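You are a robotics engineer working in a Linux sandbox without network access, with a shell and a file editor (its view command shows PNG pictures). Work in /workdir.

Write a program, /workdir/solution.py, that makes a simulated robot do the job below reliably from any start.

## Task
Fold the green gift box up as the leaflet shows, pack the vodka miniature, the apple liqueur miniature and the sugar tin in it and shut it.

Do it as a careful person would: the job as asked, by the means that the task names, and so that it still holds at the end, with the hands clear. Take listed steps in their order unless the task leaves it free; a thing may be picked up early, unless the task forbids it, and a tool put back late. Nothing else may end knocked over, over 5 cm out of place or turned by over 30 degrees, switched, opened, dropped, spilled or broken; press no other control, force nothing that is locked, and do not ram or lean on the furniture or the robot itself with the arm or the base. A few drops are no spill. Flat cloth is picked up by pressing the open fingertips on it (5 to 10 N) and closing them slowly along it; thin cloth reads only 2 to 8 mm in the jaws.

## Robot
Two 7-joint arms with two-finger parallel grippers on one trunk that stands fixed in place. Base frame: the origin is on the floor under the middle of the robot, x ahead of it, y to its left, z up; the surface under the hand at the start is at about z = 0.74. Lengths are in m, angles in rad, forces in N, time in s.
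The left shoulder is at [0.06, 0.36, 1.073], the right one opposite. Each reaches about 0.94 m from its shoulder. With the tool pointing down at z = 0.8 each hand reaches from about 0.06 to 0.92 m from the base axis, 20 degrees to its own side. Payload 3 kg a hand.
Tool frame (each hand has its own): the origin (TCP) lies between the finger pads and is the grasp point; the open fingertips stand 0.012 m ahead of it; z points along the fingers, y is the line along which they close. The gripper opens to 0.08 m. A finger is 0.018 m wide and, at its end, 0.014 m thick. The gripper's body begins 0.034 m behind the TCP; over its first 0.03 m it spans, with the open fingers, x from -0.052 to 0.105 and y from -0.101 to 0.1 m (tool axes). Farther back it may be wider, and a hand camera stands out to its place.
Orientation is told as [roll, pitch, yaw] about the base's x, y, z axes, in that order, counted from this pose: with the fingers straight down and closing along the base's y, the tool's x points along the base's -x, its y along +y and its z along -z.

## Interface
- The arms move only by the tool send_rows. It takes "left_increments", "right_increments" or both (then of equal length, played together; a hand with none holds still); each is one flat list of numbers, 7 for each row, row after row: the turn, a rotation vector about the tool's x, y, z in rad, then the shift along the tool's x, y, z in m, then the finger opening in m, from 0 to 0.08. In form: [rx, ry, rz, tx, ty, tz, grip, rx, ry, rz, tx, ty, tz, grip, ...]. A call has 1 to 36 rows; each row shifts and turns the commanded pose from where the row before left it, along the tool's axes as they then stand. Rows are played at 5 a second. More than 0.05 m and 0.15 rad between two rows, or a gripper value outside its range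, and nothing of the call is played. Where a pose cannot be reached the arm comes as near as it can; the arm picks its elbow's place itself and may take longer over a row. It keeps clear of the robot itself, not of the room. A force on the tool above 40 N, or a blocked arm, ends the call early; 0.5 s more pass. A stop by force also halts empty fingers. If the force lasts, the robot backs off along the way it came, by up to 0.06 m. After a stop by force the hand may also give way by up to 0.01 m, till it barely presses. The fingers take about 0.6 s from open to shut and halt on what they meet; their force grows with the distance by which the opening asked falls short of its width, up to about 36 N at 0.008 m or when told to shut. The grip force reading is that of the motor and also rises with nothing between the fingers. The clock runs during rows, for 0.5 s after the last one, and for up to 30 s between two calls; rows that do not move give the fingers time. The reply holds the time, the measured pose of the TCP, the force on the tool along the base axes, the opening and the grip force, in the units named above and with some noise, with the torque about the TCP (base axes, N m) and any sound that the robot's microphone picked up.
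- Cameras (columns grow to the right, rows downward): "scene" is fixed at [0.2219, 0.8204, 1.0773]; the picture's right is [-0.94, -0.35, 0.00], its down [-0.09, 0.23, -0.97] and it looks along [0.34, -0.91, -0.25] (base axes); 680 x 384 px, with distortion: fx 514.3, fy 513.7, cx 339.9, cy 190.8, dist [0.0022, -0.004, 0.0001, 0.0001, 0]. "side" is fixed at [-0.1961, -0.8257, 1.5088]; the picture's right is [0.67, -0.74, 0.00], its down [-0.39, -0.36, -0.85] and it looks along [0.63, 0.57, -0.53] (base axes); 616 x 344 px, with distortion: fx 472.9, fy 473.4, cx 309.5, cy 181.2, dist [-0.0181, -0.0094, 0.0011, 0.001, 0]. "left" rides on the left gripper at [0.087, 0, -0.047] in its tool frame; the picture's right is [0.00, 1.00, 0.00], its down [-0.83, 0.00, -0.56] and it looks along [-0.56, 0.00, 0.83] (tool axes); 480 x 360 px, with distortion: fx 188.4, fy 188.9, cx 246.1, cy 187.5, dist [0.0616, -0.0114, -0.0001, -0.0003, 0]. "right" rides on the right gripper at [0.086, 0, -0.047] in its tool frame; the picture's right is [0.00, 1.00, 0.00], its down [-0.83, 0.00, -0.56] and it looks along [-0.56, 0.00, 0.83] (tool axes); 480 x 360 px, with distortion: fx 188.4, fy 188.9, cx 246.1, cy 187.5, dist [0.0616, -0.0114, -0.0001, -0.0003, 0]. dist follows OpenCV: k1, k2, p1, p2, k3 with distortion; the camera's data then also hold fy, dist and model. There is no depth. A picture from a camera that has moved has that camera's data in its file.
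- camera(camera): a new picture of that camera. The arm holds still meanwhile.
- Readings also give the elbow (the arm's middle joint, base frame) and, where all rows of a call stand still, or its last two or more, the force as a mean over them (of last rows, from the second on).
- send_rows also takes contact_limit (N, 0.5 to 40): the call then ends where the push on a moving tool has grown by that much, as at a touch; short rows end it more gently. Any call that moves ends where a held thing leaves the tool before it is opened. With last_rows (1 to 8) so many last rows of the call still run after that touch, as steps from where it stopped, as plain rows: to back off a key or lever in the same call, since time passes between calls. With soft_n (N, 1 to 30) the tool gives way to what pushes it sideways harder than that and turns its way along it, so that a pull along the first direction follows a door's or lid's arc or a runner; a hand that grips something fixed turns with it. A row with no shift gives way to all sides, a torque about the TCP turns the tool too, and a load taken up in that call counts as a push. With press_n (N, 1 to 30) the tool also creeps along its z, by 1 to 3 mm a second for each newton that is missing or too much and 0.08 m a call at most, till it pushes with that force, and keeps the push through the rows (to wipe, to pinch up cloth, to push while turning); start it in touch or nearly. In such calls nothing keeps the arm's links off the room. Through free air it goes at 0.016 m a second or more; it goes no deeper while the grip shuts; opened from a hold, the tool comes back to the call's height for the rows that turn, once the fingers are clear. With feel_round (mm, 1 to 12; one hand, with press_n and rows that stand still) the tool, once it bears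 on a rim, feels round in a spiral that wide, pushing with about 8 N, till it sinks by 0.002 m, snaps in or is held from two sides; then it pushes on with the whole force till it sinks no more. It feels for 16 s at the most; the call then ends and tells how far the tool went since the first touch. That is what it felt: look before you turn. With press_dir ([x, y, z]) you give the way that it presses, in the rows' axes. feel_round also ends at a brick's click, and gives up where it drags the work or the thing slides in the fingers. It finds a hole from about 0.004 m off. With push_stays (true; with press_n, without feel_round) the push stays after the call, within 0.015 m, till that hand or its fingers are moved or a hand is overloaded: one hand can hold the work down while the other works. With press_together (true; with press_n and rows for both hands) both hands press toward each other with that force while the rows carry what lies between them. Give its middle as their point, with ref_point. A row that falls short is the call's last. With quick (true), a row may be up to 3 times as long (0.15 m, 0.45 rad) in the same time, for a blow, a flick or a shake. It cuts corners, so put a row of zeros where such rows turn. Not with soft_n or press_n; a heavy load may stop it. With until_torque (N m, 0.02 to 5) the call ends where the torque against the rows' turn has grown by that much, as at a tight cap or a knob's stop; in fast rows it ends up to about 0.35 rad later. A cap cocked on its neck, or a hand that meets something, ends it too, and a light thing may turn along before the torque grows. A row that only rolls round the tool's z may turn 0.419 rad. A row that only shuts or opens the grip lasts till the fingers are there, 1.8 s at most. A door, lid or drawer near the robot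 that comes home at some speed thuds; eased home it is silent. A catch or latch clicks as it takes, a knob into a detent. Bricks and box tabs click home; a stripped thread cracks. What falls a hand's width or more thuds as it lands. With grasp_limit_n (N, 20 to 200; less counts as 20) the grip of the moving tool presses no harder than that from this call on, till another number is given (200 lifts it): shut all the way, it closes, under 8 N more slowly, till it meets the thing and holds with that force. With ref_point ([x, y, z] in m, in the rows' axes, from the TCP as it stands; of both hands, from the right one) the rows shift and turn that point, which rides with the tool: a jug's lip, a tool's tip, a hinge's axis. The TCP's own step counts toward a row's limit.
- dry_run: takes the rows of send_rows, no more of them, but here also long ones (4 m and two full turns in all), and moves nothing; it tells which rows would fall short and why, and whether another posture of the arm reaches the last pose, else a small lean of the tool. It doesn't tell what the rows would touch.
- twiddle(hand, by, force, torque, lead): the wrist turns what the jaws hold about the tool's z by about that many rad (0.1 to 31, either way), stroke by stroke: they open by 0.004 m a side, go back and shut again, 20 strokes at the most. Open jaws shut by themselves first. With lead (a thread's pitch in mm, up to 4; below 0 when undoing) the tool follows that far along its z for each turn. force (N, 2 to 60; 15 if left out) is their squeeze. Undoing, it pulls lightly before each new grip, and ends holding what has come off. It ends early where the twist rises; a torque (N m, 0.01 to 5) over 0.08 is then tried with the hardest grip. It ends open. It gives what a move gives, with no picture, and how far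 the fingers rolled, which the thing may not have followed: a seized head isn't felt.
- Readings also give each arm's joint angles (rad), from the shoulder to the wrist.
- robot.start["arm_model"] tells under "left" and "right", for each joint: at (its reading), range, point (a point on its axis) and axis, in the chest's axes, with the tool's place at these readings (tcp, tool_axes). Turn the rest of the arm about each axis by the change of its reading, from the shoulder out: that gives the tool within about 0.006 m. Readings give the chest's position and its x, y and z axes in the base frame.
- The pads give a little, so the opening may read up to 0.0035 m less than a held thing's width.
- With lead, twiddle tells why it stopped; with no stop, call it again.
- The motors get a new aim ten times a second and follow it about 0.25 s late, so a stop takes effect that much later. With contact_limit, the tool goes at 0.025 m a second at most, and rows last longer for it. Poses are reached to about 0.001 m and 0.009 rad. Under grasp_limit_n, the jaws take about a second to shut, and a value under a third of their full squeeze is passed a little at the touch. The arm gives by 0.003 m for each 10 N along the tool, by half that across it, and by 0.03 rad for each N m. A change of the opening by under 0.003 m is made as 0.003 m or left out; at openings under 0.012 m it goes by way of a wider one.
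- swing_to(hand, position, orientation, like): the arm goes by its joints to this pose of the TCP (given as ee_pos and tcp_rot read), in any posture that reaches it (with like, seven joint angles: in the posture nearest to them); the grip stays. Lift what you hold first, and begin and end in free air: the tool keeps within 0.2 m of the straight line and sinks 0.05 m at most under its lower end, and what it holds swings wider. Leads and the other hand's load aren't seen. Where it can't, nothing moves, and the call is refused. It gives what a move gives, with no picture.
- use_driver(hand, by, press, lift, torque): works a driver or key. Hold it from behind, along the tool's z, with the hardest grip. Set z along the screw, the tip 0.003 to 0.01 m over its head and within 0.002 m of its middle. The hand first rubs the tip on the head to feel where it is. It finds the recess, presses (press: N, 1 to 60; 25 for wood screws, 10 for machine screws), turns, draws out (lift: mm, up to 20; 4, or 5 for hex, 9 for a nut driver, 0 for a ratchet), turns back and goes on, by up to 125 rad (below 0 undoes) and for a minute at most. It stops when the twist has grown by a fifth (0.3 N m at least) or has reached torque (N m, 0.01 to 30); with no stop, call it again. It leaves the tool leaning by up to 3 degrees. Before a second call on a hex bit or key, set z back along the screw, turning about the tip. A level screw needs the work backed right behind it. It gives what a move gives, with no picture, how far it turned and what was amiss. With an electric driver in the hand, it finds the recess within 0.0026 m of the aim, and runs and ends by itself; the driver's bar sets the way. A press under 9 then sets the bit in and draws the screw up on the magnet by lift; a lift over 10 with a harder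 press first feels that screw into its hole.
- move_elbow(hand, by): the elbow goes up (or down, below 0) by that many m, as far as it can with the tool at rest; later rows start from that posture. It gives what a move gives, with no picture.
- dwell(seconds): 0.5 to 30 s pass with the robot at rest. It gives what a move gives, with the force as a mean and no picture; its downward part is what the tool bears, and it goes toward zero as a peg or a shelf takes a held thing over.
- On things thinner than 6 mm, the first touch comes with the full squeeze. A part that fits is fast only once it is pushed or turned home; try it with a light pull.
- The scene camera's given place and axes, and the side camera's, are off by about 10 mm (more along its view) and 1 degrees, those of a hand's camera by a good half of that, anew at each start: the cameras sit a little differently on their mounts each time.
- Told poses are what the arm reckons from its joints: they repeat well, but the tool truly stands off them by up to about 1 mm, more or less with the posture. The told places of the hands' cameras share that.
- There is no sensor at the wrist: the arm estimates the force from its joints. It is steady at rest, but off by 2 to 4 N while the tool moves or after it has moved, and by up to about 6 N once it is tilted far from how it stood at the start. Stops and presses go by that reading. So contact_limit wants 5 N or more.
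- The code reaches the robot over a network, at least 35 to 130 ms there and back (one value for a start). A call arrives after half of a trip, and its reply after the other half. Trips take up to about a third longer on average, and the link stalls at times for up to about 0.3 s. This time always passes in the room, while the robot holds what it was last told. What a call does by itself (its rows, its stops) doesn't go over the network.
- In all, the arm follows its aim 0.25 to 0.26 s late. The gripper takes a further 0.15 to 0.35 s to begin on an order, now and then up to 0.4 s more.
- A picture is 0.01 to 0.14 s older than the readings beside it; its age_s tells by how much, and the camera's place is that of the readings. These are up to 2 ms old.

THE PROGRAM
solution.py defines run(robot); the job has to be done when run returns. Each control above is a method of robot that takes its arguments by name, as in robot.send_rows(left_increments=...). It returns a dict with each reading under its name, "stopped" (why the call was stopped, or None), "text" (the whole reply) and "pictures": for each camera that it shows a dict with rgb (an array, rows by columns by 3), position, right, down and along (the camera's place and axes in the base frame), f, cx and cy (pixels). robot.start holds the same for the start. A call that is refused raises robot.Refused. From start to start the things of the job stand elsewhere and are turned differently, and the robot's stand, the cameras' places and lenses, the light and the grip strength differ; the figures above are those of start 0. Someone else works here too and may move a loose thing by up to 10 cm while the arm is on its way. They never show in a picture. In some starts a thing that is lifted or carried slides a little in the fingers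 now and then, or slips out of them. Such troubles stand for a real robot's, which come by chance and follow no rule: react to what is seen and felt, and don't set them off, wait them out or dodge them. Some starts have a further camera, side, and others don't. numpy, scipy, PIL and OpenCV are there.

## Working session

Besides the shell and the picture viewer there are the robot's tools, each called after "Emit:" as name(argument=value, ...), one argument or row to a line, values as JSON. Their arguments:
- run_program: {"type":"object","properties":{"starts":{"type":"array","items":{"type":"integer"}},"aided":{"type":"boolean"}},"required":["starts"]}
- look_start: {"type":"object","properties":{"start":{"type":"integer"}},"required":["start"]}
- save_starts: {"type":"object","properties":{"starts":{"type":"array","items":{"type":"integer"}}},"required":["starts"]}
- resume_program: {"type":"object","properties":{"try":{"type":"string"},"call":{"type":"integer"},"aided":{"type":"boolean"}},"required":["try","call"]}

Start 0 reads:
clock: 0.0
left_ee_pos: [0.5957, 0.2968, 1.0141]
left_tcp_rot: [0.0, 0.0, 0.0]
left_ft_force: [0.0, 0.0, 0.0]
left_torque: [0.0, 0.0, 0.0]
left_grip_width: 0.0799
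left_gripper_force: 0.1
left_joint angles: [0.089, 0.038, 0.028, 2.175, -0.002, 0.929, 0.119]
left_elbow: [0.1541, 0.3489, 1.3861]
right_ee_pos: [0.5095, -0.2334, 1.0189]
right_tcp_rot: [0.0, -0.002, 0.0]
right_ft_force: [0.0, 0.0, 0.0]
right_torque: [0.0, 0.0, 0.0]
right_grip_width: 0.0799
right_gripper_force: 0.0
right_joint angles: [0.176, -0.176, 0.096, 2.414, 0.021, 0.902, 0.258]
right_elbow: [0.084, -0.3482, 1.399]
chest position: [0.0001, -0.0, 1.073]
chest axes: [[1.0, 0.0, 0.0], [0.0, 1.0, 0.0], [0.0, 0.0, 1.0]]
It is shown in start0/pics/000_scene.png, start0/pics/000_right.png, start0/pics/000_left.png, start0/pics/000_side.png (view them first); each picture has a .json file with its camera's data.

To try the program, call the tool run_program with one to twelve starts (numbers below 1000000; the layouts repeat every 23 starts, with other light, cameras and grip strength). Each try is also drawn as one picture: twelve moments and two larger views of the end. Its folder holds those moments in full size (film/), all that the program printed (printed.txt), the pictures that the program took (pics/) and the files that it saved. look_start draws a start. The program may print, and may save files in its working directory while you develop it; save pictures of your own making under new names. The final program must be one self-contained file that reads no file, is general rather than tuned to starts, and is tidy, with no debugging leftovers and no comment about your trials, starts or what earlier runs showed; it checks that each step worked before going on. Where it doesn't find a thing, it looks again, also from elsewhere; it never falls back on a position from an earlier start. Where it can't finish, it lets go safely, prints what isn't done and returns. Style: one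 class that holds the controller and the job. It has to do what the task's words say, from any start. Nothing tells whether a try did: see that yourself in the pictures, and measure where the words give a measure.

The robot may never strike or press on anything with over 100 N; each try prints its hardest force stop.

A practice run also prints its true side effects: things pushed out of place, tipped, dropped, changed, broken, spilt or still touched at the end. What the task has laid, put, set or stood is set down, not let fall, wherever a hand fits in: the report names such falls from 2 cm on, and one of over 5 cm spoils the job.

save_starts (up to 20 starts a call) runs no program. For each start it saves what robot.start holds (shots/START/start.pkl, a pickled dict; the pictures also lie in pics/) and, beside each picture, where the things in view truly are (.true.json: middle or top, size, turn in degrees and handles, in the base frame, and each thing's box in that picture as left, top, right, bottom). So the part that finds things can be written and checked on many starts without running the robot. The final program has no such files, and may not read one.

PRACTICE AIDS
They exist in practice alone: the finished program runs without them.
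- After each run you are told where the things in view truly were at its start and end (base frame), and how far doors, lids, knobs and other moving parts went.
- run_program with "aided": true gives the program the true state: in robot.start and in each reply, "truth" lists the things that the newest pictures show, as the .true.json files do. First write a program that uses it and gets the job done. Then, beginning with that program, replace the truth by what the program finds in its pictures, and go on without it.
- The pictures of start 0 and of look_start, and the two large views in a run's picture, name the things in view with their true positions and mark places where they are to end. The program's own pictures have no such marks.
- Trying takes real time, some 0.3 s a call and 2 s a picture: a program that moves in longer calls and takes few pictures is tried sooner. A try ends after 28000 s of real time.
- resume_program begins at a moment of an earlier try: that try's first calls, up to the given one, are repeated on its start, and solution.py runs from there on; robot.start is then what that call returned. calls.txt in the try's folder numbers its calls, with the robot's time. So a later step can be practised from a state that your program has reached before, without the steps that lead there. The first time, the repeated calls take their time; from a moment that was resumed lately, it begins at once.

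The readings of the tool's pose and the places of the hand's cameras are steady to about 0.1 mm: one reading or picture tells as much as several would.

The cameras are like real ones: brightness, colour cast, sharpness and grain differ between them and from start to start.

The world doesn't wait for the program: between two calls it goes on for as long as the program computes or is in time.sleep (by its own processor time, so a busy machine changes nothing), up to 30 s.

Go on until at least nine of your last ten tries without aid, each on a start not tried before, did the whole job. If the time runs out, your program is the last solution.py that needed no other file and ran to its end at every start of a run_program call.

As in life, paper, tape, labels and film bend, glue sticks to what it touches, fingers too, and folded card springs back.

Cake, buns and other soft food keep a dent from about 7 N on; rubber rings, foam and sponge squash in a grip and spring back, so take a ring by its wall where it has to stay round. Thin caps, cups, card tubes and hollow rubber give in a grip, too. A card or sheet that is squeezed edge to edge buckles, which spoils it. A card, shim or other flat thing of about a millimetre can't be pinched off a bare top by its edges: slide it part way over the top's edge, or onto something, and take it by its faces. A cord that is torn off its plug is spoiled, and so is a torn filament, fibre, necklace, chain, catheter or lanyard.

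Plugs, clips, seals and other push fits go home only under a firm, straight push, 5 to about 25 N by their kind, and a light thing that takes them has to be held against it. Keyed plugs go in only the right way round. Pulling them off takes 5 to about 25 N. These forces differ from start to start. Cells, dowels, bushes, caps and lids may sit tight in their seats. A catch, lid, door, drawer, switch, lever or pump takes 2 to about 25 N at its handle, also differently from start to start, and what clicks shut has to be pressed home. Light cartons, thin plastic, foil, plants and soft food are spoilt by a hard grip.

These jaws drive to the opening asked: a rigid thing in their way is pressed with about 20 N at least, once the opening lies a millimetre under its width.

```bash
cd /workdir; ls -laR . | head -50; for f in start0/pics/*.json; do echo $f; cat $f; echo; done; nproc; free -g; python3 -V
```

```text
.:
total 16
drwxr-xr-x  4 agent agent 4096 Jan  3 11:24 .
drwxr-xr-x 22 root  root  4096 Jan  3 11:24 ..
drwxr-xr-x  2 agent agent 4096 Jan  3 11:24 pics
drwxr-xr-x  3 agent agent 4096 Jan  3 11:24 start0

./pics:
total 8
drwxr-xr-x 2 agent agent 4096 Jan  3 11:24 .
drwxr-xr-x 4 agent agent 4096 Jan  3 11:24 ..

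./start0:
total 12
drwxr-xr-x 3 agent agent 4096 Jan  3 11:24 .
drwxr-xr-x 4 agent agent 4096 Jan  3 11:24 ..
drwxr-xr-x 2 agent agent 4096 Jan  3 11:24 pics

./start0/pics:
total 1140
drwxr-xr-x 2 agent agent   4096 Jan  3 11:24 .
drwxr-xr-x 3 agent agent   4096 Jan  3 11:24 ..
-rw-r--r-- 1 agent agent    277 Jan  1  1970 000_left.json
-rw-r--r-- 1 agent agent 211424 Jan  1  1970 000_left.png
-rw-r--r-- 1 agent agent    276 Jan  1  1970 000_right.json
-rw-r--r-- 1 agent agent 231718 Jan  1  1970 000_right.png
-rw-r--r-- 1 agent agent    275 Jan  1  1970 000_scene.json
-rw-r--r-- 1 agent agent 349145 Jan  1  1970 000_scene.png
-rw-r--r-- 1 agent agent    278 Jan  1  1970 000_side.json
-rw-r--r-- 1 agent agent 340635 Jan  1  1970 000_side.png
start0/pics/000_left.json
{"position": [0.5092, 0.2972, 1.0615], "right": [0.0003, 1.0, -0.0001], "down": [0.8272, -0.0002, 0.5619], "along": [0.5619, -0.0002, -0.8272], "f": 188.4, "cx": 246.1, "cy": 187.5, "fy": 188.9, "dist": [0.0616, -0.0114, -0.0001, -0.0003, 0], "model": "radial", "age_s": 0.043}
start0/pics/000_right.json
{"position": [0.4242, -0.2352, 1.0666], "right": [0.0003, 1.0, 0.0009], "down": [0.8263, -0.0008, 0.5633], "along": [0.5633, 0.0006, -0.8263], "f": 188.4, "cx": 246.1, "cy": 187.5, "fy": 188.9, "dist": [0.0616, -0.0114, -0.0001, -0.0003, 0], "model": "radial", "age_s": 0.015}
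start0/pics/000_scene.json
{"position": [0.2219, 0.8204, 1.0773], "right": [-0.935, -0.3547, 0.0], "down": [-0.0873, 0.2301, -0.9693], "along": [0.3438, -0.9062, -0.2461], "f": 514.3, "cx": 339.9, "cy": 190.8, "fy": 513.7, "dist": [0.0022, -0.004, 0.0001, 0.0001, 0], "model": "radial", "age_s": 0.039}
start0/pics/000_side.json
{"position": [-0.1961, -0.8257, 1.5088], "right": [0.6712, -0.7413, 0.0], "down": [-0.3945, -0.3572, -0.8466], "along": [0.6276, 0.5682, -0.5322], "f": 472.9, "cx": 309.5, "cy": 181.2, "fy": 473.4, "dist": [-0.0181, -0.0094, 0.0011, 0.001, 0], "model": "radial", "age_s": 0.025}
2
               total        used        free      shared  buff/cache   available
Mem:               3           0           3           0           0           3
Swap:              0           0           0
Python 3.13.15
```

View /workdir/start0/pics/000_scene.png

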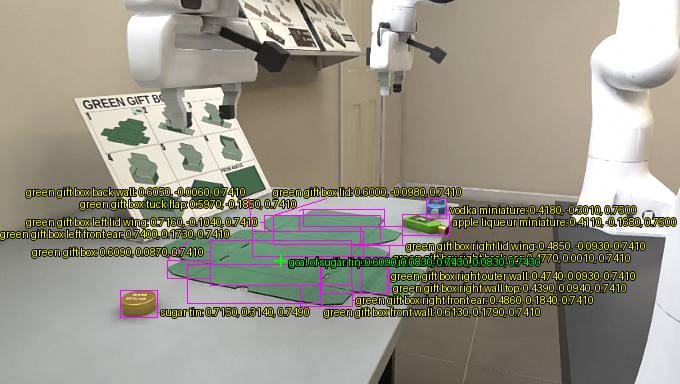

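View /workdir/start0/pics/000_right.png

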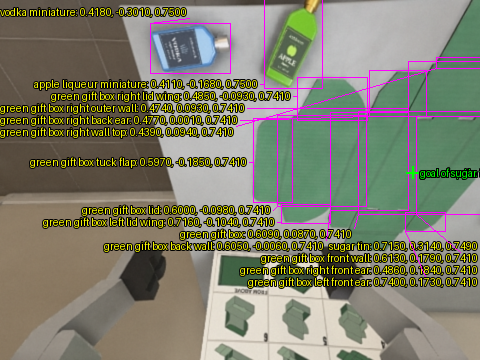

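View /workdir/start0/pics/000_left.png

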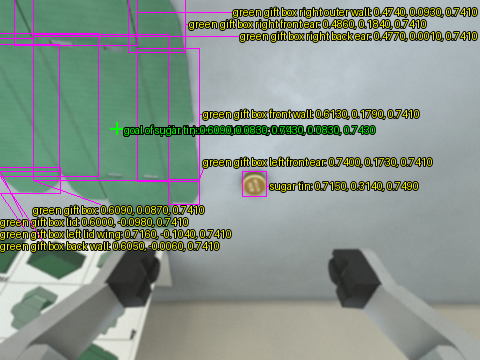

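View /workdir/start0/pics/000_side.png

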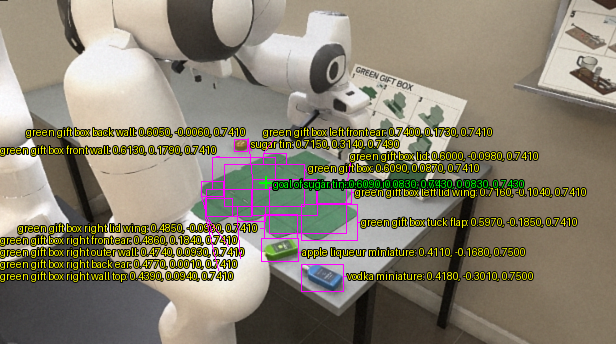

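Emit:
save_starts(
  starts=[0,1,2,3,4,5,6,7,8,9,10,11,12,13,14,15,16,17,18,19],
)

```text
shots/0: start.pkl, pics/000_scene.true.json, pics/000_right.true.json, pics/000_left.true.json, pics/000_side.true.json
shots/1: start.pkl, pics/000_scene.true.json, pics/000_right.true.json, pics/000_left.true.json, pics/000_side.true.json
shots/2: start.pkl, pics/000_scene.true.json, pics/000_right.true.json, pics/000_left.true.json, pics/000_side.true.json
shots/3: start.pkl, pics/000_scene.true.json, pics/000_right.true.json, pics/000_left.true.json, pics/000_side.true.json
shots/4: start.pkl, pics/000_scene.true.json, pics/000_right.true.json, pics/000_left.true.json, pics/000_side.true.json
shots/5: start.pkl, pics/000_scene.true.json, pics/000_right.true.json, pics/000_left.true.json, pics/000_side.true.json
shots/6: start.pkl, pics/000_scene.true.json, pics/000_right.true.json, pics/000_left.true.json, pics/000_side.true.json
shots/7: start.pkl, pics/000_scene.true.json, pics/000_right.true.json, pics/000_left.true.json, pics/000_side.true.json
shots/8: start.pkl, pics/000_scene.true.json, pics/000_right.true.json, pics/000_left.true.json, pics/000_side.true.json
shots/9: start.pkl, pics/000_scene.true.json, pics/000_right.true.json, pics/000_left.true.json, pics/000_side.true.json
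shots/10: start.pkl, pics/000_scene.true.json, pics/000_right.true.json, pics/000_left.true.json, pics/000_side.true.json
shots/11: start.pkl, pics/000_scene.true.json, pics/000_right.true.json, pics/000_left.true.json, pics/000_side.true.json
shots/12: start.pkl, pics/000_scene.true.json, pics/000_right.true.json, pics/000_left.true.json, pics/000_side.true.json
shots/13: start.pkl, pics/000_scene.true.json, pics/000_right.true.json, pics/000_left.true.json, pics/000_side.true.json
shots/14: start.pkl, pics/000_scene.true.json, pics/000_right.true.json, pics/000_left.true.json, pics/000_side.true.json
shots/15: start.pkl, pics/000_scene.true.json, pics/000_right.true.json, pics/000_left.true.json, pics/000_side.true.json
shots/16: start.pkl, pics/000_scene.true.json, pics/000_right.true.json, pics/000_left.true.json, pics/000_side.true.json
shots/17: start.pkl, pics/000_scene.true.json, pics/000_right.true.json, pics/000_left.true.json, pics/000_side.true.json
shots/18: start.pkl, pics/000_scene.true.json, pics/000_right.true.json, pics/000_left.true.json, pics/000_side.true.json
shots/19: start.pkl, pics/000_scene.true.json, pics/000_right.true.json, pics/000_left.true.json, pics/000_side.true.json
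```

Emit:
save_starts(
  starts=[20,21,22],
)

```text
shots/20: start.pkl, pics/000_scene.true.json, pics/000_right.true.json, pics/000_left.true.json, pics/000_side.true.json
shots/21: start.pkl, pics/000_scene.true.json, pics/000_right.true.json, pics/000_left.true.json, pics/000_side.true.json
shots/22: start.pkl, pics/000_scene.true.json, pics/000_right.true.json, pics/000_left.true.json, pics/000_side.true.json
```

```bash
cd /workdir; ls shots/0 shots/0/pics; python3 -c "
import json
for c in ['scene','left','right','side']:
    d=json.load(open(f'shots/0/pics/000_{c}.true.json'))
    print(c)
    if isinstance(d,dict):
        for k,v in d.items(): 
            if isinstance(v,list):
                for x in v: print('  ',x)
            else: print(k,v)
    else:
        for x in d: print('  ',x)
" | head -120; python3 -c "
import pickle
d=pickle.load(open('/workdir/shots/0/start.pkl','rb'))
for k,v in d.items():
    if k=='pictures':
        for c,p in v.items(): print(c,{kk:(vv if kk!='rgb' else vv.shape) for kk,vv in p.items()})
    else: print(k,v)
"
```

```text
shots/0:
pics
start.pkl

shots/0/pics:
000_left.json
000_left.png
000_left.true.json
000_right.json
000_right.png
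000_right.true.json
000_scene.json
000_scene.png
000_scene.true.json
000_side.json
000_side.png
000_side.true.json
scene
time_s 0.0
   {'name': 'green gift box', 'centre': [0.609, 0.087, 0.741], 'size': [0.206, 0.123, 0.003], 'yaw': 177.0, 'tilt': 0, 'foot_top_z': [0.74, 0.743], 'box': [210, 240, 351, 285]}
   {'name': 'vodka miniature', 'centre': [0.418, -0.301, 0.75], 'size': [0.042, 0.096, 0.02], 'yaw': 7.0, 'tilt': 0, 'foot_top_z': [0.74, 0.76], 'box': [426, 198, 446, 218]}
   {'name': 'green gift box inside', 'top': [0.609, 0.083, 0.743], 'size': [0.162, 0.096], 'yaw': 177.0}
   {'name': 'apple liqueur miniature', 'centre': [0.411, -0.168, 0.75], 'size': [0.042, 0.096, 0.02], 'yaw': 66.0, 'tilt': 0, 'foot_top_z': [0.74, 0.76], 'box': [402, 214, 449, 235]}
   {'name': 'sugar tin', 'centre': [0.715, 0.314, 0.749], 'size': [0.047, 0.047, 0.019], 'yaw': -162.0, 'tilt': 0, 'foot_top_z': [0.74, 0.759], 'box': [120, 290, 157, 317]}
   {'name': 'green gift box tuck flap', 'centre': [0.597, -0.185, 0.741], 'handles': [[0.596, -0.205, 0.741]], 'moves': 'turns', 'axis': [-1.0, 0.04, 0.0], 'pivot': [0.598, -0.157, 0.741], 'now': -0.0, 'shut_open': [90.0, 0.0], 'box': [303, 209, 384, 226]}
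   {'name': 'green gift box front wall', 'centre': [0.613, 0.179, 0.741], 'moves': 'turns', 'axis': [1.0, -0.04, 0.0], 'pivot': [0.611, 0.148, 0.741], 'now': 0.0, 'shut_open': [90.0, 0.0], 'box': [187, 264, 320, 303]}
   {'name': 'green gift box right lid wing', 'centre': [0.485, -0.093, 0.741], 'handles': [[0.462, -0.105, 0.741]], 'moves': 'turns', 'axis': [0.04, 1.0, 0.0], 'pivot': [0.509, -0.092, 0.741], 'now': 0.0, 'shut_open': [90.0, 0.0], 'box': [360, 226, 402, 245]}
   {'name': 'green gift box right front ear', 'centre': [0.486, 0.184, 0.741], 'handles': [[0.463, 0.181, 0.741]], 'moves': 'turns', 'axis': [0.04, 1.0, 0.0], 'pivot': [0.513, 0.185, 0.741], 'now': -0.0, 'shut_open': [90.0, 0.0], 'box': [300, 285, 352, 306]}
   {'name': 'green gift box lid', 'centre': [0.6, -0.098, 0.741], 'moves': 'turns', 'axis': [-1.0, 0.04, 0.0], 'pivot': [0.603, -0.038, 0.741], 'now': -0.0, 'shut_open': [90.0, 0.0], 'box': [273, 215, 380, 244]}
   {'name': 'green gift box left front ear', 'centre': [0.74, 0.173, 0.741], 'handles': [[0.762, 0.168, 0.741]], 'moves': 'turns', 'axis': [-0.04, -1.0, 0.0], 'pivot': [0.713, 0.176, 0.741], 'now': -0.0, 'shut_open': [90.0, 0.0], 'box': [167, 260, 210, 278]}
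   {'name': 'green gift box right outer wall', 'centre': [0.474, 0.093, 0.741], 'moves': 'turns', 'axis': [0.04, 1.0, 0.0], 'pivot': [0.505, 0.091, 0.741], 'now': 0.0, 'shut_open': [90.0, 0.0], 'box': [321, 256, 387, 293]}
   {'name': 'green gift box right back ear', 'centre': [0.477, 0.001, 0.741], 'handles': [[0.456, 0.006, 0.741]], 'moves': 'turns', 'axis': [0.04, 1.0, 0.0], 'pivot': [0.505, -0.002, 0.741], 'now': 0.0, 'shut_open': [90.0, 0.0], 'box': [351, 245, 389, 261]}
   {'name': 'green gift box left lid wing', 'centre': [0.716, -0.104, 0.741], 'handles': [[0.738, -0.117, 0.741]], 'moves': 'turns', 'axis': [-0.04, -1.0, 0.0], 'pivot': [0.692, -0.1, 0.741], 'now': 0.0, 'shut_open': [90.0, 0.0], 'box': [264, 215, 299, 231]}
   {'name': 'green gift box back wall', 'centre': [0.605, -0.006, 0.741], 'moves': 'turns', 'axis': [-1.0, 0.04, 0.0], 'pivot': [0.606, 0.025, 0.741], 'now': -0.0, 'shut_open': [90.0, 0.0], 'box': [252, 231, 363, 256]}
   {'name': 'green gift box right wall top', 'centre': [0.439, 0.094, 0.741], 'moves': 'turns', 'axis': [0.04, 1.0, 0.0], 'pivot': [0.443, 0.094, 0.741], 'now': 0.0, 'shut_open': [90.0, 0.0], 'box': [361, 263, 389, 293]}
left
time_s 0.0
   {'name': 'green gift box', 'centre': [0.609, 0.087, 0.741], 'size': [0.206, 0.123, 0.003], 'yaw': 177.0, 'tilt': 0, 'foot_top_z': [0.74, 0.743], 'box': [33, 34, 168, 180]}
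   {'name': 'vodka miniature', 'centre': [0.418, -0.301, 0.75], 'size': [0.042, 0.096, 0.02], 'yaw': 7.0, 'tilt': 0, 'foot_top_z': [0.74, 0.76]}
   {'name': 'green gift box inside', 'top': [0.609, 0.083, 0.743], 'size': [0.162, 0.096], 'yaw': 177.0}
   {'name': 'apple liqueur miniature', 'centre': [0.411, -0.168, 0.75], 'size': [0.042, 0.096, 0.02], 'yaw': 66.0, 'tilt': 0, 'foot_top_z': [0.74, 0.76]}
   {'name': 'sugar tin', 'centre': [0.715, 0.314, 0.749], 'size': [0.047, 0.047, 0.019], 'yaw': -162.0, 'tilt': 0, 'foot_top_z': [0.74, 0.759], 'box': [242, 171, 266, 196]}
   {'name': 'green gift box tuck flap', 'centre': [0.597, -0.185, 0.741], 'handles': [[0.596, -0.205, 0.741]], 'moves': 'turns', 'axis': [-1.0, 0.04, 0.0], 'pivot': [0.598, -0.157, 0.741], 'now': -0.0, 'shut_open': [90.0, 0.0]}
   {'name': 'green gift box front wall', 'centre': [0.613, 0.179, 0.741], 'moves': 'turns', 'axis': [1.0, -0.04, 0.0], 'pivot': [0.611, 0.148, 0.741], 'now': 0.0, 'shut_open': [90.0, 0.0], 'box': [137, 48, 199, 181]}
   {'name': 'green gift box right lid wing', 'centre': [0.485, -0.093, 0.741], 'handles': [[0.462, -0.105, 0.741]], 'moves': 'turns', 'axis': [0.04, 1.0, 0.0], 'pivot': [0.509, -0.092, 0.741], 'now': 0.0, 'shut_open': [90.0, 0.0]}
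   {'name': 'green gift box right front ear', 'centre': [0.486, 0.184, 0.741], 'handles': [[0.463, 0.181, 0.741]], 'moves': 'turns', 'axis': [0.04, 1.0, 0.0], 'pivot': [0.513, 0.185, 0.741], 'now': -0.0, 'shut_open': [90.0, 0.0], 'box': [128, -3, 185, 52]}
   {'name': 'green gift box lid', 'centre': [0.6, -0.098, 0.741], 'moves': 'turns', 'axis': [-1.0, 0.04, 0.0], 'pivot': [0.603, -0.038, 0.741], 'now': -0.0, 'shut_open': [90.0, 0.0], 'box': [-14, 44, 59, 171]}
   {'name': 'green gift box left front ear', 'centre': [0.74, 0.173, 0.741], 'handles': [[0.762, 0.168, 0.741]], 'moves': 'turns', 'axis': [-0.04, -1.0, 0.0], 'pivot': [0.713, 0.176, 0.741], 'now': -0.0, 'shut_open': [90.0, 0.0], 'box': [168, 179, 199, 204]}
   {'name': 'green gift box right outer wall', 'centre': [0.474, 0.093, 0.741], 'moves': 'turns', 'axis': [0.04, 1.0, 0.0], 'pivot': [0.505, 0.091, 0.741], 'now': 0.0, 'shut_open': [90.0, 0.0], 'box': [14, -7, 137, 45]}
   {'name': 'green gift box right back ear', 'centre': [0.477, 0.001, 0.741], 'handles': [[0.456, 0.006, 0.741]], 'moves': 'turns', 'axis': [0.04, 1.0, 0.0], 'pivot': [0.505, -0.002, 0.741], 'now': 0.0, 'shut_open': [90.0, 0.0], 'box': [-15, -8, 33, 38]}
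   {'name': 'green gift box left lid wing', 'centre': [0.716, -0.104, 0.741], 'handles': [[0.738, -0.117, 0.741]], 'moves': 'turns', 'axis': [-0.04, -1.0, 0.0], 'pivot': [0.692, -0.1, 0.741], 'now': 0.0, 'shut_open': [90.0, 0.0], 'box': [-11, 167, 60, 193]}
   {'name': 'green gift box back wall', 'centre': [0.605, -0.006, 0.741], 'moves': 'turns', 'axis': [-1.0, 0.04, 0.0], 'pivot': [0.606, 0.025, 0.741], 'now': -0.0, 'shut_open': [90.0, 0.0], 'box': [-14, 33, 98, 176]}
   {'name': 'green gift box right wall top', 'centre': [0.439, 0.094, 0.741], 'moves': 'turns', 'axis': [0.04, 1.0, 0.0], 'pivot': [0.443, 0.094, 0.741], 'now': 0.0, 'shut_open': [90.0, 0.0]}
right
time_s 0.0
   {'name': 'green gift box', 'centre': [0.609, 0.087, 0.741], 'size': [0.206, 0.123, 0.003], 'yaw': 177.0, 'tilt': 0, 'foot_top_z': [0.74, 0.743], 'box': [358, 111, 489, 214]}
   {'name': 'vodka miniature', 'centre': [0.418, -0.301, 0.75], 'size': [0.042, 0.096, 0.02], 'yaw': 7.0, 'tilt': 0, 'foot_top_z': [0.74, 0.76], 'box': [150, 23, 230, 73]}
   {'name': 'green gift box inside', 'top': [0.609, 0.083, 0.743], 'size': [0.162, 0.096], 'yaw': 177.0}
   {'name': 'apple liqueur miniature', 'centre': [0.411, -0.168, 0.75], 'size': [0.042, 0.096, 0.02], 'yaw': 66.0, 'tilt': 0, 'foot_top_z': [0.74, 0.76], 'box': [264, -2, 322, 88]}
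   {'name': 'sugar tin', 'centre': [0.715, 0.314, 0.749], 'size': [0.047, 0.047, 0.019], 'yaw': -162.0, 'tilt': 0, 'foot_top_z': [0.74, 0.759], 'box': [484, 205, 503, 227]}
   {'name': 'green gift box tuck flap', 'centre': [0.597, -0.185, 0.741], 'handles': [[0.596, -0.205, 0.741]], 'moves': 'turns', 'axis': [-1.0, 0.04, 0.0], 'pivot': [0.598, -0.157, 0.741], 'now': -0.0, 'shut_open': [90.0, 0.0], 'box': [253, 118, 292, 202]}
   {'name': 'green gift box front wall', 'centre': [0.613, 0.179, 0.741], 'moves': 'turns', 'axis': [1.0, -0.04, 0.0], 'pivot': [0.611, 0.148, 0.741], 'now': 0.0, 'shut_open': [90.0, 0.0], 'box': [416, 116, 504, 214]}
   {'name': 'green gift box right lid wing', 'centre': [0.485, -0.093, 0.741], 'handles': [[0.462, -0.105, 0.741]], 'moves': 'turns', 'axis': [0.04, 1.0, 0.0], 'pivot': [0.509, -0.092, 0.741], 'now': 0.0, 'shut_open': [90.0, 0.0], 'box': [297, 77, 367, 120]}
   {'name': 'green gift box right front ear', 'centre': [0.486, 0.184, 0.741], 'handles': [[0.463, 0.181, 0.741]], 'moves': 'turns', 'axis': [0.04, 1.0, 0.0], 'pivot': [0.513, 0.185, 0.741], 'now': -0.0, 'shut_open': [90.0, 0.0], 'box': [488, 96, 504, 118]}
   {'name': 'green gift box lid', 'centre': [0.6, -0.098, 0.741], 'moves': 'turns', 'axis': [-1.0, 0.04, 0.0], 'pivot': [0.603, -0.038, 0.741], 'now': -0.0, 'shut_open': [90.0, 0.0], 'box': [277, 115, 366, 206]}
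   {'name': 'green gift box left front ear', 'centre': [0.74, 0.173, 0.741], 'handles': [[0.762, 0.168, 0.741]], 'moves': 'turns', 'axis': [-0.04, -1.0, 0.0], 'pivot': [0.713, 0.176, 0.741], 'now': -0.0, 'shut_open': [90.0, 0.0], 'box': [405, 212, 445, 231]}
   {'name': 'green gift box right outer wall', 'centre': [0.474, 0.093, 0.741], 'moves': 'turns', 'axis': [0.04, 1.0, 0.0], 'pivot': [0.505, 0.091, 0.741], 'now': 0.0, 'shut_open': [90.0, 0.0], 'box': [408, 61, 505, 116]}
   {'name': 'green gift box right back ear', 'centre': [0.477, 0.001, 0.741], 'handles': [[0.456, 0.006, 0.741]], 'moves': 'turns', 'axis': [0.04, 1.0, 0.0], 'pivot': [0.505, -0.002, 0.741], 'now': 0.0, 'shut_open': [90.0, 0.0], 'box': [369, 70, 426, 116]}
   {'name': 'green gift box left lid wing', 'centre': [0.716, -0.104, 0.741], 'handles': [[0.738, -0.117, 0.741]], 'moves': 'turns', 'axis': [-0.04, -1.0, 0.0], 'pivot': [0.692, -0.1, 0.741], 'now': 0.0, 'shut_open': [90.0, 0.0], 'box': [281, 204, 330, 223]}
   {'name': 'green gift box back wall', 'centre': [0.605, -0.006, 0.741], 'moves': 'turns', 'axis': [-1.0, 0.04, 0.0], 'pivot': [0.606, 0.025, 0.741], 'now': -0.0, 'shut_open': [90.0, 0.0], 'box': [330, 112, 408, 210]}
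   {'name': 'green gift box right wall top', 'centre': [0.439, 0.094, 0.741], 'moves': 'turns', 'axis': [0.04, 1.0, 0.0], 'pivot': [0.443, 0.094, 0.741], 'now': 0.0, 'shut_open': [90.0, 0.0], 'box': [436, 57, 505, 68]}
side
time_s 0.0
   {'name': 'green gift box', 'centre': [0.609, 0.087, 0.741], 'size': [0.206, 0.123, 0.003], 'yaw': 177.0, 'tilt': 0, 'foot_top_z': [0.74, 0.743], 'box': [224, 164, 304, 206]}
   {'name': 'vodka miniature', 'centre': [0.418, -0.301, 0.75], 'size': [0.042, 0.096, 0.02], 'yaw': 7.0, 'tilt': 0, 'foot_top_z': [0.74, 0.76], 'box': [301, 264, 343, 291]}
   {'name': 'green gift box inside', 'top': [0.609, 0.083, 0.743], 'size': [0.162, 0.096], 'yaw': 177.0}
   {'name': 'apple liqueur miniature', 'centre': [0.411, -0.168, 0.75], 'size': [0.042, 0.096, 0.02], 'yaw': 66.0, 'tilt': 0, 'foot_top_z': [0.74, 0.76], 'box': [261, 238, 298, 261]}
   {'name': 'sugar tin', 'centre': [0.715, 0.314, 0.749], 'size': [0.047, 0.047, 0.019], 'yaw': -162.0, 'tilt': 0, 'foot_top_z': [0.74, 0.759], 'box': [234, 139, 247, 151]}
   {'name': 'green gift box tuck flap', 'centre': [0.597, -0.185, 0.741], 'handles': [[0.596, -0.205, 0.741]], 'moves': 'turns', 'axis': [-1.0, 0.04, 0.0], 'pivot': [0.598, -0.157, 0.741], 'now': -0.0, 'shut_open': [90.0, 0.0], 'box': [301, 204, 357, 240]}
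   {'name': 'green gift box front wall', 'centre': [0.613, 0.179, 0.741], 'moves': 'turns', 'axis': [1.0, -0.04, 0.0], 'pivot': [0.611, 0.148, 0.741], 'now': 0.0, 'shut_open': [90.0, 0.0], 'box': [212, 157, 275, 189]}
   {'name': 'green gift box right lid wing', 'centre': [0.485, -0.093, 0.741], 'handles': [[0.462, -0.105, 0.741]], 'moves': 'turns', 'axis': [0.04, 1.0, 0.0], 'pivot': [0.509, -0.092, 0.741], 'now': 0.0, 'shut_open': [90.0, 0.0], 'box': [264, 214, 297, 238]}
   {'name': 'green gift box right front ear', 'centre': [0.486, 0.184, 0.741], 'handles': [[0.463, 0.181, 0.741]], 'moves': 'turns', 'axis': [0.04, 1.0, 0.0], 'pivot': [0.513, 0.185, 0.741], 'now': -0.0, 'shut_open': [90.0, 0.0], 'box': [201, 181, 223, 196]}
   {'name': 'green gift box lid', 'centre': [0.6, -0.098, 0.741], 'moves': 'turns', 'axis': [-1.0, 0.04, 0.0], 'pivot': [0.603, -0.038, 0.741], 'now': -0.0, 'shut_open': [90.0, 0.0], 'box': [269, 187, 346, 233]}
   {'name': 'green gift box left front ear', 'centre': [0.74, 0.173, 0.741], 'handles': [[0.762, 0.168, 0.741]], 'moves': 'turns', 'axis': [-0.04, -1.0, 0.0], 'pivot': [0.713, 0.176, 0.741], 'now': -0.0, 'shut_open': [90.0, 0.0], 'box': [263, 153, 286, 164]}
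   {'name': 'green gift box right outer wall', 'centre': [0.474, 0.093, 0.741], 'moves': 'turns', 'axis': [0.04, 1.0, 0.0], 'pivot': [0.505, 0.091, 0.741], 'now': 0.0, 'shut_open': [90.0, 0.0], 'box': [206, 189, 251, 216]}
   {'name': 'green gift box right back ear', 'centre': [0.477, 0.001, 0.741], 'handles': [[0.456, 0.006, 0.741]], 'moves': 'turns', 'axis': [0.04, 1.0, 0.0], 'pivot': [0.505, -0.002, 0.741], 'now': 0.0, 'shut_open': [90.0, 0.0], 'box': [237, 206, 265, 221]}
   {'name': 'green gift box left lid wing', 'centre': [0.716, -0.104, 0.741], 'handles': [[0.738, -0.117, 0.741]], 'moves': 'turns', 'axis': [-0.04, -1.0, 0.0], 'pivot': [0.692, -0.1, 0.741], 'now': 0.0, 'shut_open': [90.0, 0.0], 'box': [316, 185, 351, 203]}
   {'name': 'green gift box back wall', 'centre': [0.605, -0.006, 0.741], 'moves': 'turns', 'axis': [-1.0, 0.04, 0.0], 'pivot': [0.606, 0.025, 0.741], 'now': -0.0, 'shut_open': [90.0, 0.0], 'box': [252, 179, 317, 215]}
   {'name': 'green gift box right wall top', 'centre': [0.439, 0.094, 0.741], 'moves': 'turns', 'axis': [0.04, 1.0, 0.0], 'pivot': [0.443, 0.094, 0.741], 'now': 0.0, 'shut_open': [90.0, 0.0], 'box': [205, 198, 232, 216]}
stopped None
text clock: 0.0
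left_ee_pos: [0.5957, 0.2968, 1.0141]
left_tcp_rot: [0.0, 0.0, 0.0]
left_ft_force: [0.0, 0.0, 0.0]
left_torque: [0.0, 0.0, 0.0]
left_grip_width: 0.0799
left_gripper_force: 0.1
left_joint angles: [0.089, 0.038, 0.028, 2.175, -0.002, 0.929, 0.119]
left_elbow: [0.1541, 0.3489, 1.3861]
right_ee_pos: [0.5095, -0.2334, 1.0189]
right_tcp_rot: [0.0, -0.002, 0.0]
right_ft_force: [0.0, 0.0, 0.0]
right_torque: [0.0, 0.0, 0.0]
right_grip_width: 0.0799
right_gripper_force: 0.0
right_joint angles: [0.176, -0.176, 0.096, 2.414, 0.021, 0.902, 0.258]
right_elbow: [0.084, -0.3482, 1.399]
chest position: [0.0001, -0.0, 1.073]
chest axes: [[1.0, 0.0, 0.0], [0.0, 1.0, 0.0], [0.0, 0.0, 1.0]]
clock 0.0
left_ee_pos [0.5957, 0.2968, 1.0141]
left_tcp_rot [0.0, 0.0, 0.0]
left_ft_force [0.0, 0.0, 0.0]
left_torque [0.0, 0.0, 0.0]
left_grip_width 0.0799
left_gripper_force 0.1
left_joint angles [0.089, 0.038, 0.028, 2.175, -0.002, 0.929, 0.119]
left_elbow [0.1541, 0.3489, 1.3861]
right_ee_pos [0.5095, -0.2334, 1.0189]
right_tcp_rot [0.0, -0.002, 0.0]
right_ft_force [0.0, 0.0, 0.0]
right_torque [0.0, 0.0, 0.0]
right_grip_width 0.0799
right_gripper_force 0.0
right_joint angles [0.176, -0.176, 0.096, 2.414, 0.021, 0.902, 0.258]
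right_elbow [0.084, -0.3482, 1.399]
chest position [0.0001, -0.0, 1.073]
chest axes [[1.0, 0.0, 0.0], [0.0, 1.0, 0.0], [0.0, 0.0, 1.0]]
scene {'position': array([0.2219, 0.8204, 1.0773]), 'right': array([-0.935 , -0.3547,  0.    ]), 'down': array([-0.0873,  0.2301, -0.9693]), 'along': array([ 0.3438, -0.9062, -0.2461]), 'f': 514.3, 'cx': 339.9, 'cy': 190.8, 'fy': 513.7, 'dist': array([ 0.0022, -0.004 ,  0.0001,  0.0001,  0.    ]), 'model': 'radial', 'age_s': 0.039, 'rgb': (384, 680, 3)}
right {'position': array([ 0.4242, -0.2352,  1.0666]), 'right': array([3.e-04, 1.e+00, 9.e-04]), 'down': array([ 8.263e-01, -8.000e-04,  5.633e-01]), 'along': array([ 5.633e-01,  6.000e-04, -8.263e-01]), 'f': 188.4, 'cx': 246.1, 'cy': 187.5, 'fy': 188.9, 'dist': array([ 0.0616, -0.0114, -0.0001, -0.0003,  0.    ]), 'model': 'radial', 'age_s': 0.015, 'rgb': (360, 480, 3)}
left {'position': array([0.5092, 0.2972, 1.0615]), 'right': array([ 3.e-04,  1.e+00, -1.e-04]), 'down': array([ 8.272e-01, -2.000e-04,  5.619e-01]), 'along': array([ 5.619e-01, -2.000e-04, -8.272e-01]), 'f': 188.4, 'cx': 246.1, 'cy': 187.5, 'fy': 188.9, 'dist': array([ 0.0616, -0.0114, -0.0001, -0.0003,  0.    ]), 'model': 'radial', 'age_s': 0.043, 'rgb': (360, 480, 3)}
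side {'position': array([-0.1961, -0.8257,  1.5088]), 'right': array([ 0.6712, -0.7413,  0.    ]), 'down': array([-0.3945, -0.3572, -0.8466]), 'along': array([ 0.6276,  0.5682, -0.5322]), 'f': 472.9, 'cx': 309.5, 'cy': 181.2, 'fy': 473.4, 'dist': array([-0.0181, -0.0094,  0.0011,  0.001 ,  0.    ]), 'model': 'radial', 'age_s': 0.025, 'rgb': (344, 616, 3)}
arm_model {'left': {'at': [0.08936, 0.03927, 0.02845, 2.17468, -0.00157, 0.92817, 0.11903], 'range': [[-2.86234, 2.86234], [-1.72788, 1.72788], [-2.86234, 2.86234], [0.10472, 3.03687], [-2.86234, 2.86234], [-0.57596, 3.12414], [-3.64774, 2.07694]], 'point': [[0.06, 0.36, 0.0], [0.06, 0.36, 0.0], [0.0724, 0.3589, 0.3158], [0.1542, 0.3492, 0.3125], [0.5085, 0.3071, 0.1483], [0.5085, 0.3071, 0.1483], [0.5958, 0.2967, 0.0412]], 'axis': [[0.0, 0.0, -1.0], [0.0893, 0.996, 0.0], [-0.0391, 0.0035, -0.9992], [0.1175, 0.9931, -0.0011], [-0.7946, 0.0947, 0.5996], [0.1185, 0.993, 0.0001], [0.0005, -0.0002, 1.0]], 'slides': [False, False, False, False, False, False, False], 'tcp': [0.5958, 0.2967, -0.0588], 'tool_axes': [[-1.0, -0.0003, 0.0005], [-0.0003, 1.0, 0.0002], [-0.0005, 0.0002, -1.0]]}, 'right': {'at': [0.17698, -0.17628, 0.09599, 2.41309, 0.02164, 0.90268, 0.25779], 'range': [[-2.86234, 2.86234], [-1.72788, 1.72788], [-2.86234, 2.86234], [0.10472, 3.03687], [-2.86234, 2.86234], [-0.57596, 3.12414], [-3.64774, 2.07694]], 'point': [[0.06, -0.36, 0.0], [0.06, -0.36, 0.0], [0.0054, -0.3698, 0.3111], [0.0836, -0.3477, 0.3255], [0.4243, -0.2559, 0.1529], [0.4243, -0.2559, 0.1529], [0.5095, -0.2334, 0.046]], 'axis': [[0.0, 0.0, 1.0], [-0.1761, 0.9844, 0.0], [-0.1726, -0.0309, 0.9845], [-0.2681, 0.9632, -0.0168], [0.7598, 0.2007, -0.6184], [-0.2552, 0.9669, 0.0003], [0.0013, 0.0006, -1.0]], 'slides': [False, False, False, False, False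, False, False], 'tcp': [0.5096, -0.2334, -0.054], 'tool_axes': [[-1.0, -0.0003, -0.0013], [-0.0003, 1.0, 0.0006], [0.0013, 0.0006, -1.0]]}}
```

```bash
cd /workdir; mkdir -p v; python3 -c "
import pickle,cv2,numpy as np
d=pickle.load(open('/workdir/shots/0/start.pkl','rb'))
for c,p in d['pictures'].items():
    im=cv2.resize(p['rgb'][:,:,::-1],None,fx=2.5,fy=2.5,interpolation=cv2.INTER_CUBIC)
    cv2.imwrite(f'v/s0_{c}.png',im)
"; python3 - <<'E'
import json,glob
for s in range(23):
    d=json.load(open(f'/workdir/shots/{s}/pics/000_scene.true.json'))
    T={t['name']:t for t in d['things']} if 'things' in d else None
    if T is None:
        print(d.keys()); break
    o=[]
    for n in ['green gift box','vodka miniature','apple liqueur miniature','sugar tin']:
        t=T.get(n)
        if t: o.append(f"{t['centre']} {t['size']} {t['yaw']}")
        else: o.append('--')
    print(s,' | '.join(o), [n for n in T if not n.startswith('green') and n not in ['vodka miniature','apple liqueur miniature','sugar tin']])
E
```

```text
0 [0.609, 0.087, 0.741] [0.206, 0.123, 0.003] 177.0 | [0.418, -0.301, 0.75] [0.042, 0.096, 0.02] 7.0 | [0.411, -0.168, 0.75] [0.042, 0.096, 0.02] 66.0 | [0.715, 0.314, 0.749] [0.047, 0.047, 0.019] -162.0 []
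1 [0.481, 0.028, 0.741] [0.206, 0.123, 0.003] -110.0 | [0.439, -0.273, 0.75] [0.042, 0.096, 0.02] -91.0 | [0.665, -0.228, 0.75] [0.042, 0.096, 0.02] 94.0 | [0.6, 0.35, 0.749] [0.047, 0.047, 0.019] 74.0 []
2 [0.47, 0.023, 0.741] [0.206, 0.123, 0.003] -105.0 | [0.373, -0.278, 0.75] [0.042, 0.096, 0.02] 15.0 | [0.631, -0.281, 0.75] [0.042, 0.096, 0.02] -87.0 | [0.729, 0.198, 0.749] [0.047, 0.047, 0.019] 7.0 []
3 [0.383, -0.113, 0.741] [0.206, 0.123, 0.003] -93.0 | [0.303, -0.418, 0.75] [0.042, 0.096, 0.02] 75.0 | [0.514, -0.389, 0.75] [0.042, 0.096, 0.02] 63.0 | [0.583, 0.087, 0.749] [0.047, 0.047, 0.019] -23.0 []
4 [0.407, 0.105, 0.741] [0.206, 0.123, 0.003] -87.0 | [0.429, -0.182, 0.75] [0.042, 0.096, 0.02] -177.0 | [0.607, -0.109, 0.75] [0.042, 0.096, 0.02] -50.0 | [0.519, 0.509, 0.749] [0.047, 0.047, 0.019] 130.0 []
5 [0.471, 0.147, 0.741] [0.206, 0.123, 0.003] -79.0 | [0.66, -0.153, 0.75] [0.042, 0.096, 0.02] 3.0 | [0.69, -0.038, 0.75] [0.042, 0.096, 0.02] -108.0 | [0.605, 0.422, 0.749] [0.047, 0.047, 0.019] 95.0 []
6 [0.564, -0.011, 0.741] [0.206, 0.123, 0.003] -76.0 | [0.47, -0.333, 0.75] [0.042, 0.096, 0.02] -119.0 | [0.737, -0.268, 0.75] [0.042, 0.096, 0.02] -115.0 | [0.526, 0.3, 0.749] [0.047, 0.047, 0.019] 44.0 []
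7 [0.503, 0.148, 0.741] [0.206, 0.123, 0.003] -110.0 | [0.533, -0.243, 0.75] [0.042, 0.096, 0.02] 98.0 | [0.635, -0.138, 0.75] [0.042, 0.096, 0.02] -30.0 | [0.699, 0.362, 0.749] [0.047, 0.047, 0.019] -25.0 []
8 [0.449, 0.073, 0.741] [0.206, 0.123, 0.003] -112.0 | [0.423, -0.274, 0.75] [0.042, 0.096, 0.02] -49.0 | [0.623, -0.238, 0.75] [0.042, 0.096, 0.02] -120.0 | [0.699, 0.236, 0.749] [0.047, 0.047, 0.019] 122.0 []
9 [0.415, 0.116, 0.741] [0.206, 0.123, 0.003] -86.0 | [0.359, -0.191, 0.75] [0.042, 0.096, 0.02] 85.0 | [0.572, -0.144, 0.75] [0.042, 0.096, 0.02] 51.0 | [0.734, 0.337, 0.749] [0.047, 0.047, 0.019] 168.0 ['gift box leaflet']
10 [0.568, 0.02, 0.741] [0.206, 0.123, 0.003] -27.0 | [0.467, -0.19, 0.75] [0.042, 0.096, 0.02] 92.0 | [0.612, -0.195, 0.75] [0.042, 0.096, 0.02] -113.0 | [0.572, 0.376, 0.749] [0.047, 0.047, 0.019] -139.0 []
11 [0.403, 0.173, 0.741] [0.206, 0.123, 0.003] -111.0 | [0.317, -0.129, 0.75] [0.042, 0.096, 0.02] -10.0 | [0.438, -0.104, 0.75] [0.042, 0.096, 0.02] -62.0 | [0.524, 0.457, 0.749] [0.047, 0.047, 0.019] 175.0 []
12 [0.398, -0.053, 0.741] [0.206, 0.123, 0.003] -109.0 | [0.39, -0.344, 0.75] [0.042, 0.096, 0.02] 102.0 | [0.567, -0.289, 0.75] [0.042, 0.096, 0.02] -26.0 | [0.635, 0.282, 0.749] [0.047, 0.047, 0.019] -133.0 []
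13 [0.52, 0.038, 0.741] [0.206, 0.123, 0.003] -85.0 | [0.398, -0.221, 0.75] [0.042, 0.096, 0.02] 159.0 | [0.674, -0.24, 0.75] [0.042, 0.096, 0.02] 70.0 | [0.62, 0.308, 0.749] [0.047, 0.047, 0.019] 48.0 []
14 [0.471, -0.009, 0.741] [0.206, 0.123, 0.003] -106.0 | [0.424, -0.32, 0.75] [0.042, 0.096, 0.02] -60.0 | [0.605, -0.276, 0.75] [0.042, 0.096, 0.02] 131.0 | [0.47, 0.304, 0.749] [0.047, 0.047, 0.019] -93.0 []
15 [0.491, 0.072, 0.741] [0.206, 0.123, 0.003] -87.0 | [0.456, -0.221, 0.75] [0.042, 0.096, 0.02] -141.0 | [0.648, -0.145, 0.75] [0.042, 0.096, 0.02] 180.0 | [0.75, 0.375, 0.749] [0.047, 0.047, 0.019] 60.0 []
16 [0.479, 0.112, 0.741] [0.206, 0.123, 0.003] -75.0 | [0.741, -0.074, 0.75] [0.042, 0.096, 0.02] -29.0 | [0.506, -0.212, 0.75] [0.042, 0.096, 0.02] -107.0 | [0.622, 0.403, 0.749] [0.047, 0.047, 0.019] 28.0 []
17 [0.382, 0.106, 0.741] [0.206, 0.123, 0.003] -65.0 | [0.371, -0.211, 0.75] [0.042, 0.096, 0.02] -124.0 | [0.575, -0.121, 0.75] [0.042, 0.096, 0.02] -34.0 | [0.7, 0.385, 0.749] [0.047, 0.047, 0.019] 151.0 []
18 [0.527, 0.011, 0.741] [0.206, 0.123, 0.003] -107.0 | [0.395, -0.251, 0.75] [0.042, 0.096, 0.02] 137.0 | [0.617, -0.219, 0.75] [0.042, 0.096, 0.02] -60.0 | [0.645, 0.323, 0.749] [0.047, 0.047, 0.019] -124.0 []
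19 [0.466, 0.109, 0.741] [0.206, 0.123, 0.003] -51.0 | [0.515, -0.16, 0.75] [0.042, 0.096, 0.02] -29.0 | [0.651, -0.108, 0.75] [0.042, 0.096, 0.02] 41.0 | [0.596, 0.414, 0.749] [0.047, 0.047, 0.019] -49.0 []
20 [0.554, -0.059, 0.741] [0.206, 0.123, 0.003] 70.0 | [0.599, -0.337, 0.75] [0.042, 0.096, 0.02] -93.0 | [0.338, -0.18, 0.75] [0.042, 0.096, 0.02] -97.0 | [0.75, 0.105, 0.749] [0.047, 0.047, 0.019] 44.0 ['gift box leaflet']
21 [0.533, -0.091, 0.741] [0.206, 0.123, 0.003] -124.0 | [0.319, -0.316, 0.75] [0.042, 0.096, 0.02] -153.0 | [0.455, -0.368, 0.75] [0.042, 0.096, 0.02] 140.0 | [0.716, 0.215, 0.749] [0.047, 0.047, 0.019] 1.0 []
22 [0.477, 0.067, 0.741] [0.206, 0.123, 0.003] -93.0 | [0.439, -0.247, 0.75] [0.042, 0.096, 0.02] -108.0 | [0.673, -0.192, 0.75] [0.042, 0.096, 0.02] 126.0 | [0.775, 0.191, 0.749] [0.047, 0.047, 0.019] -144.0 []
```

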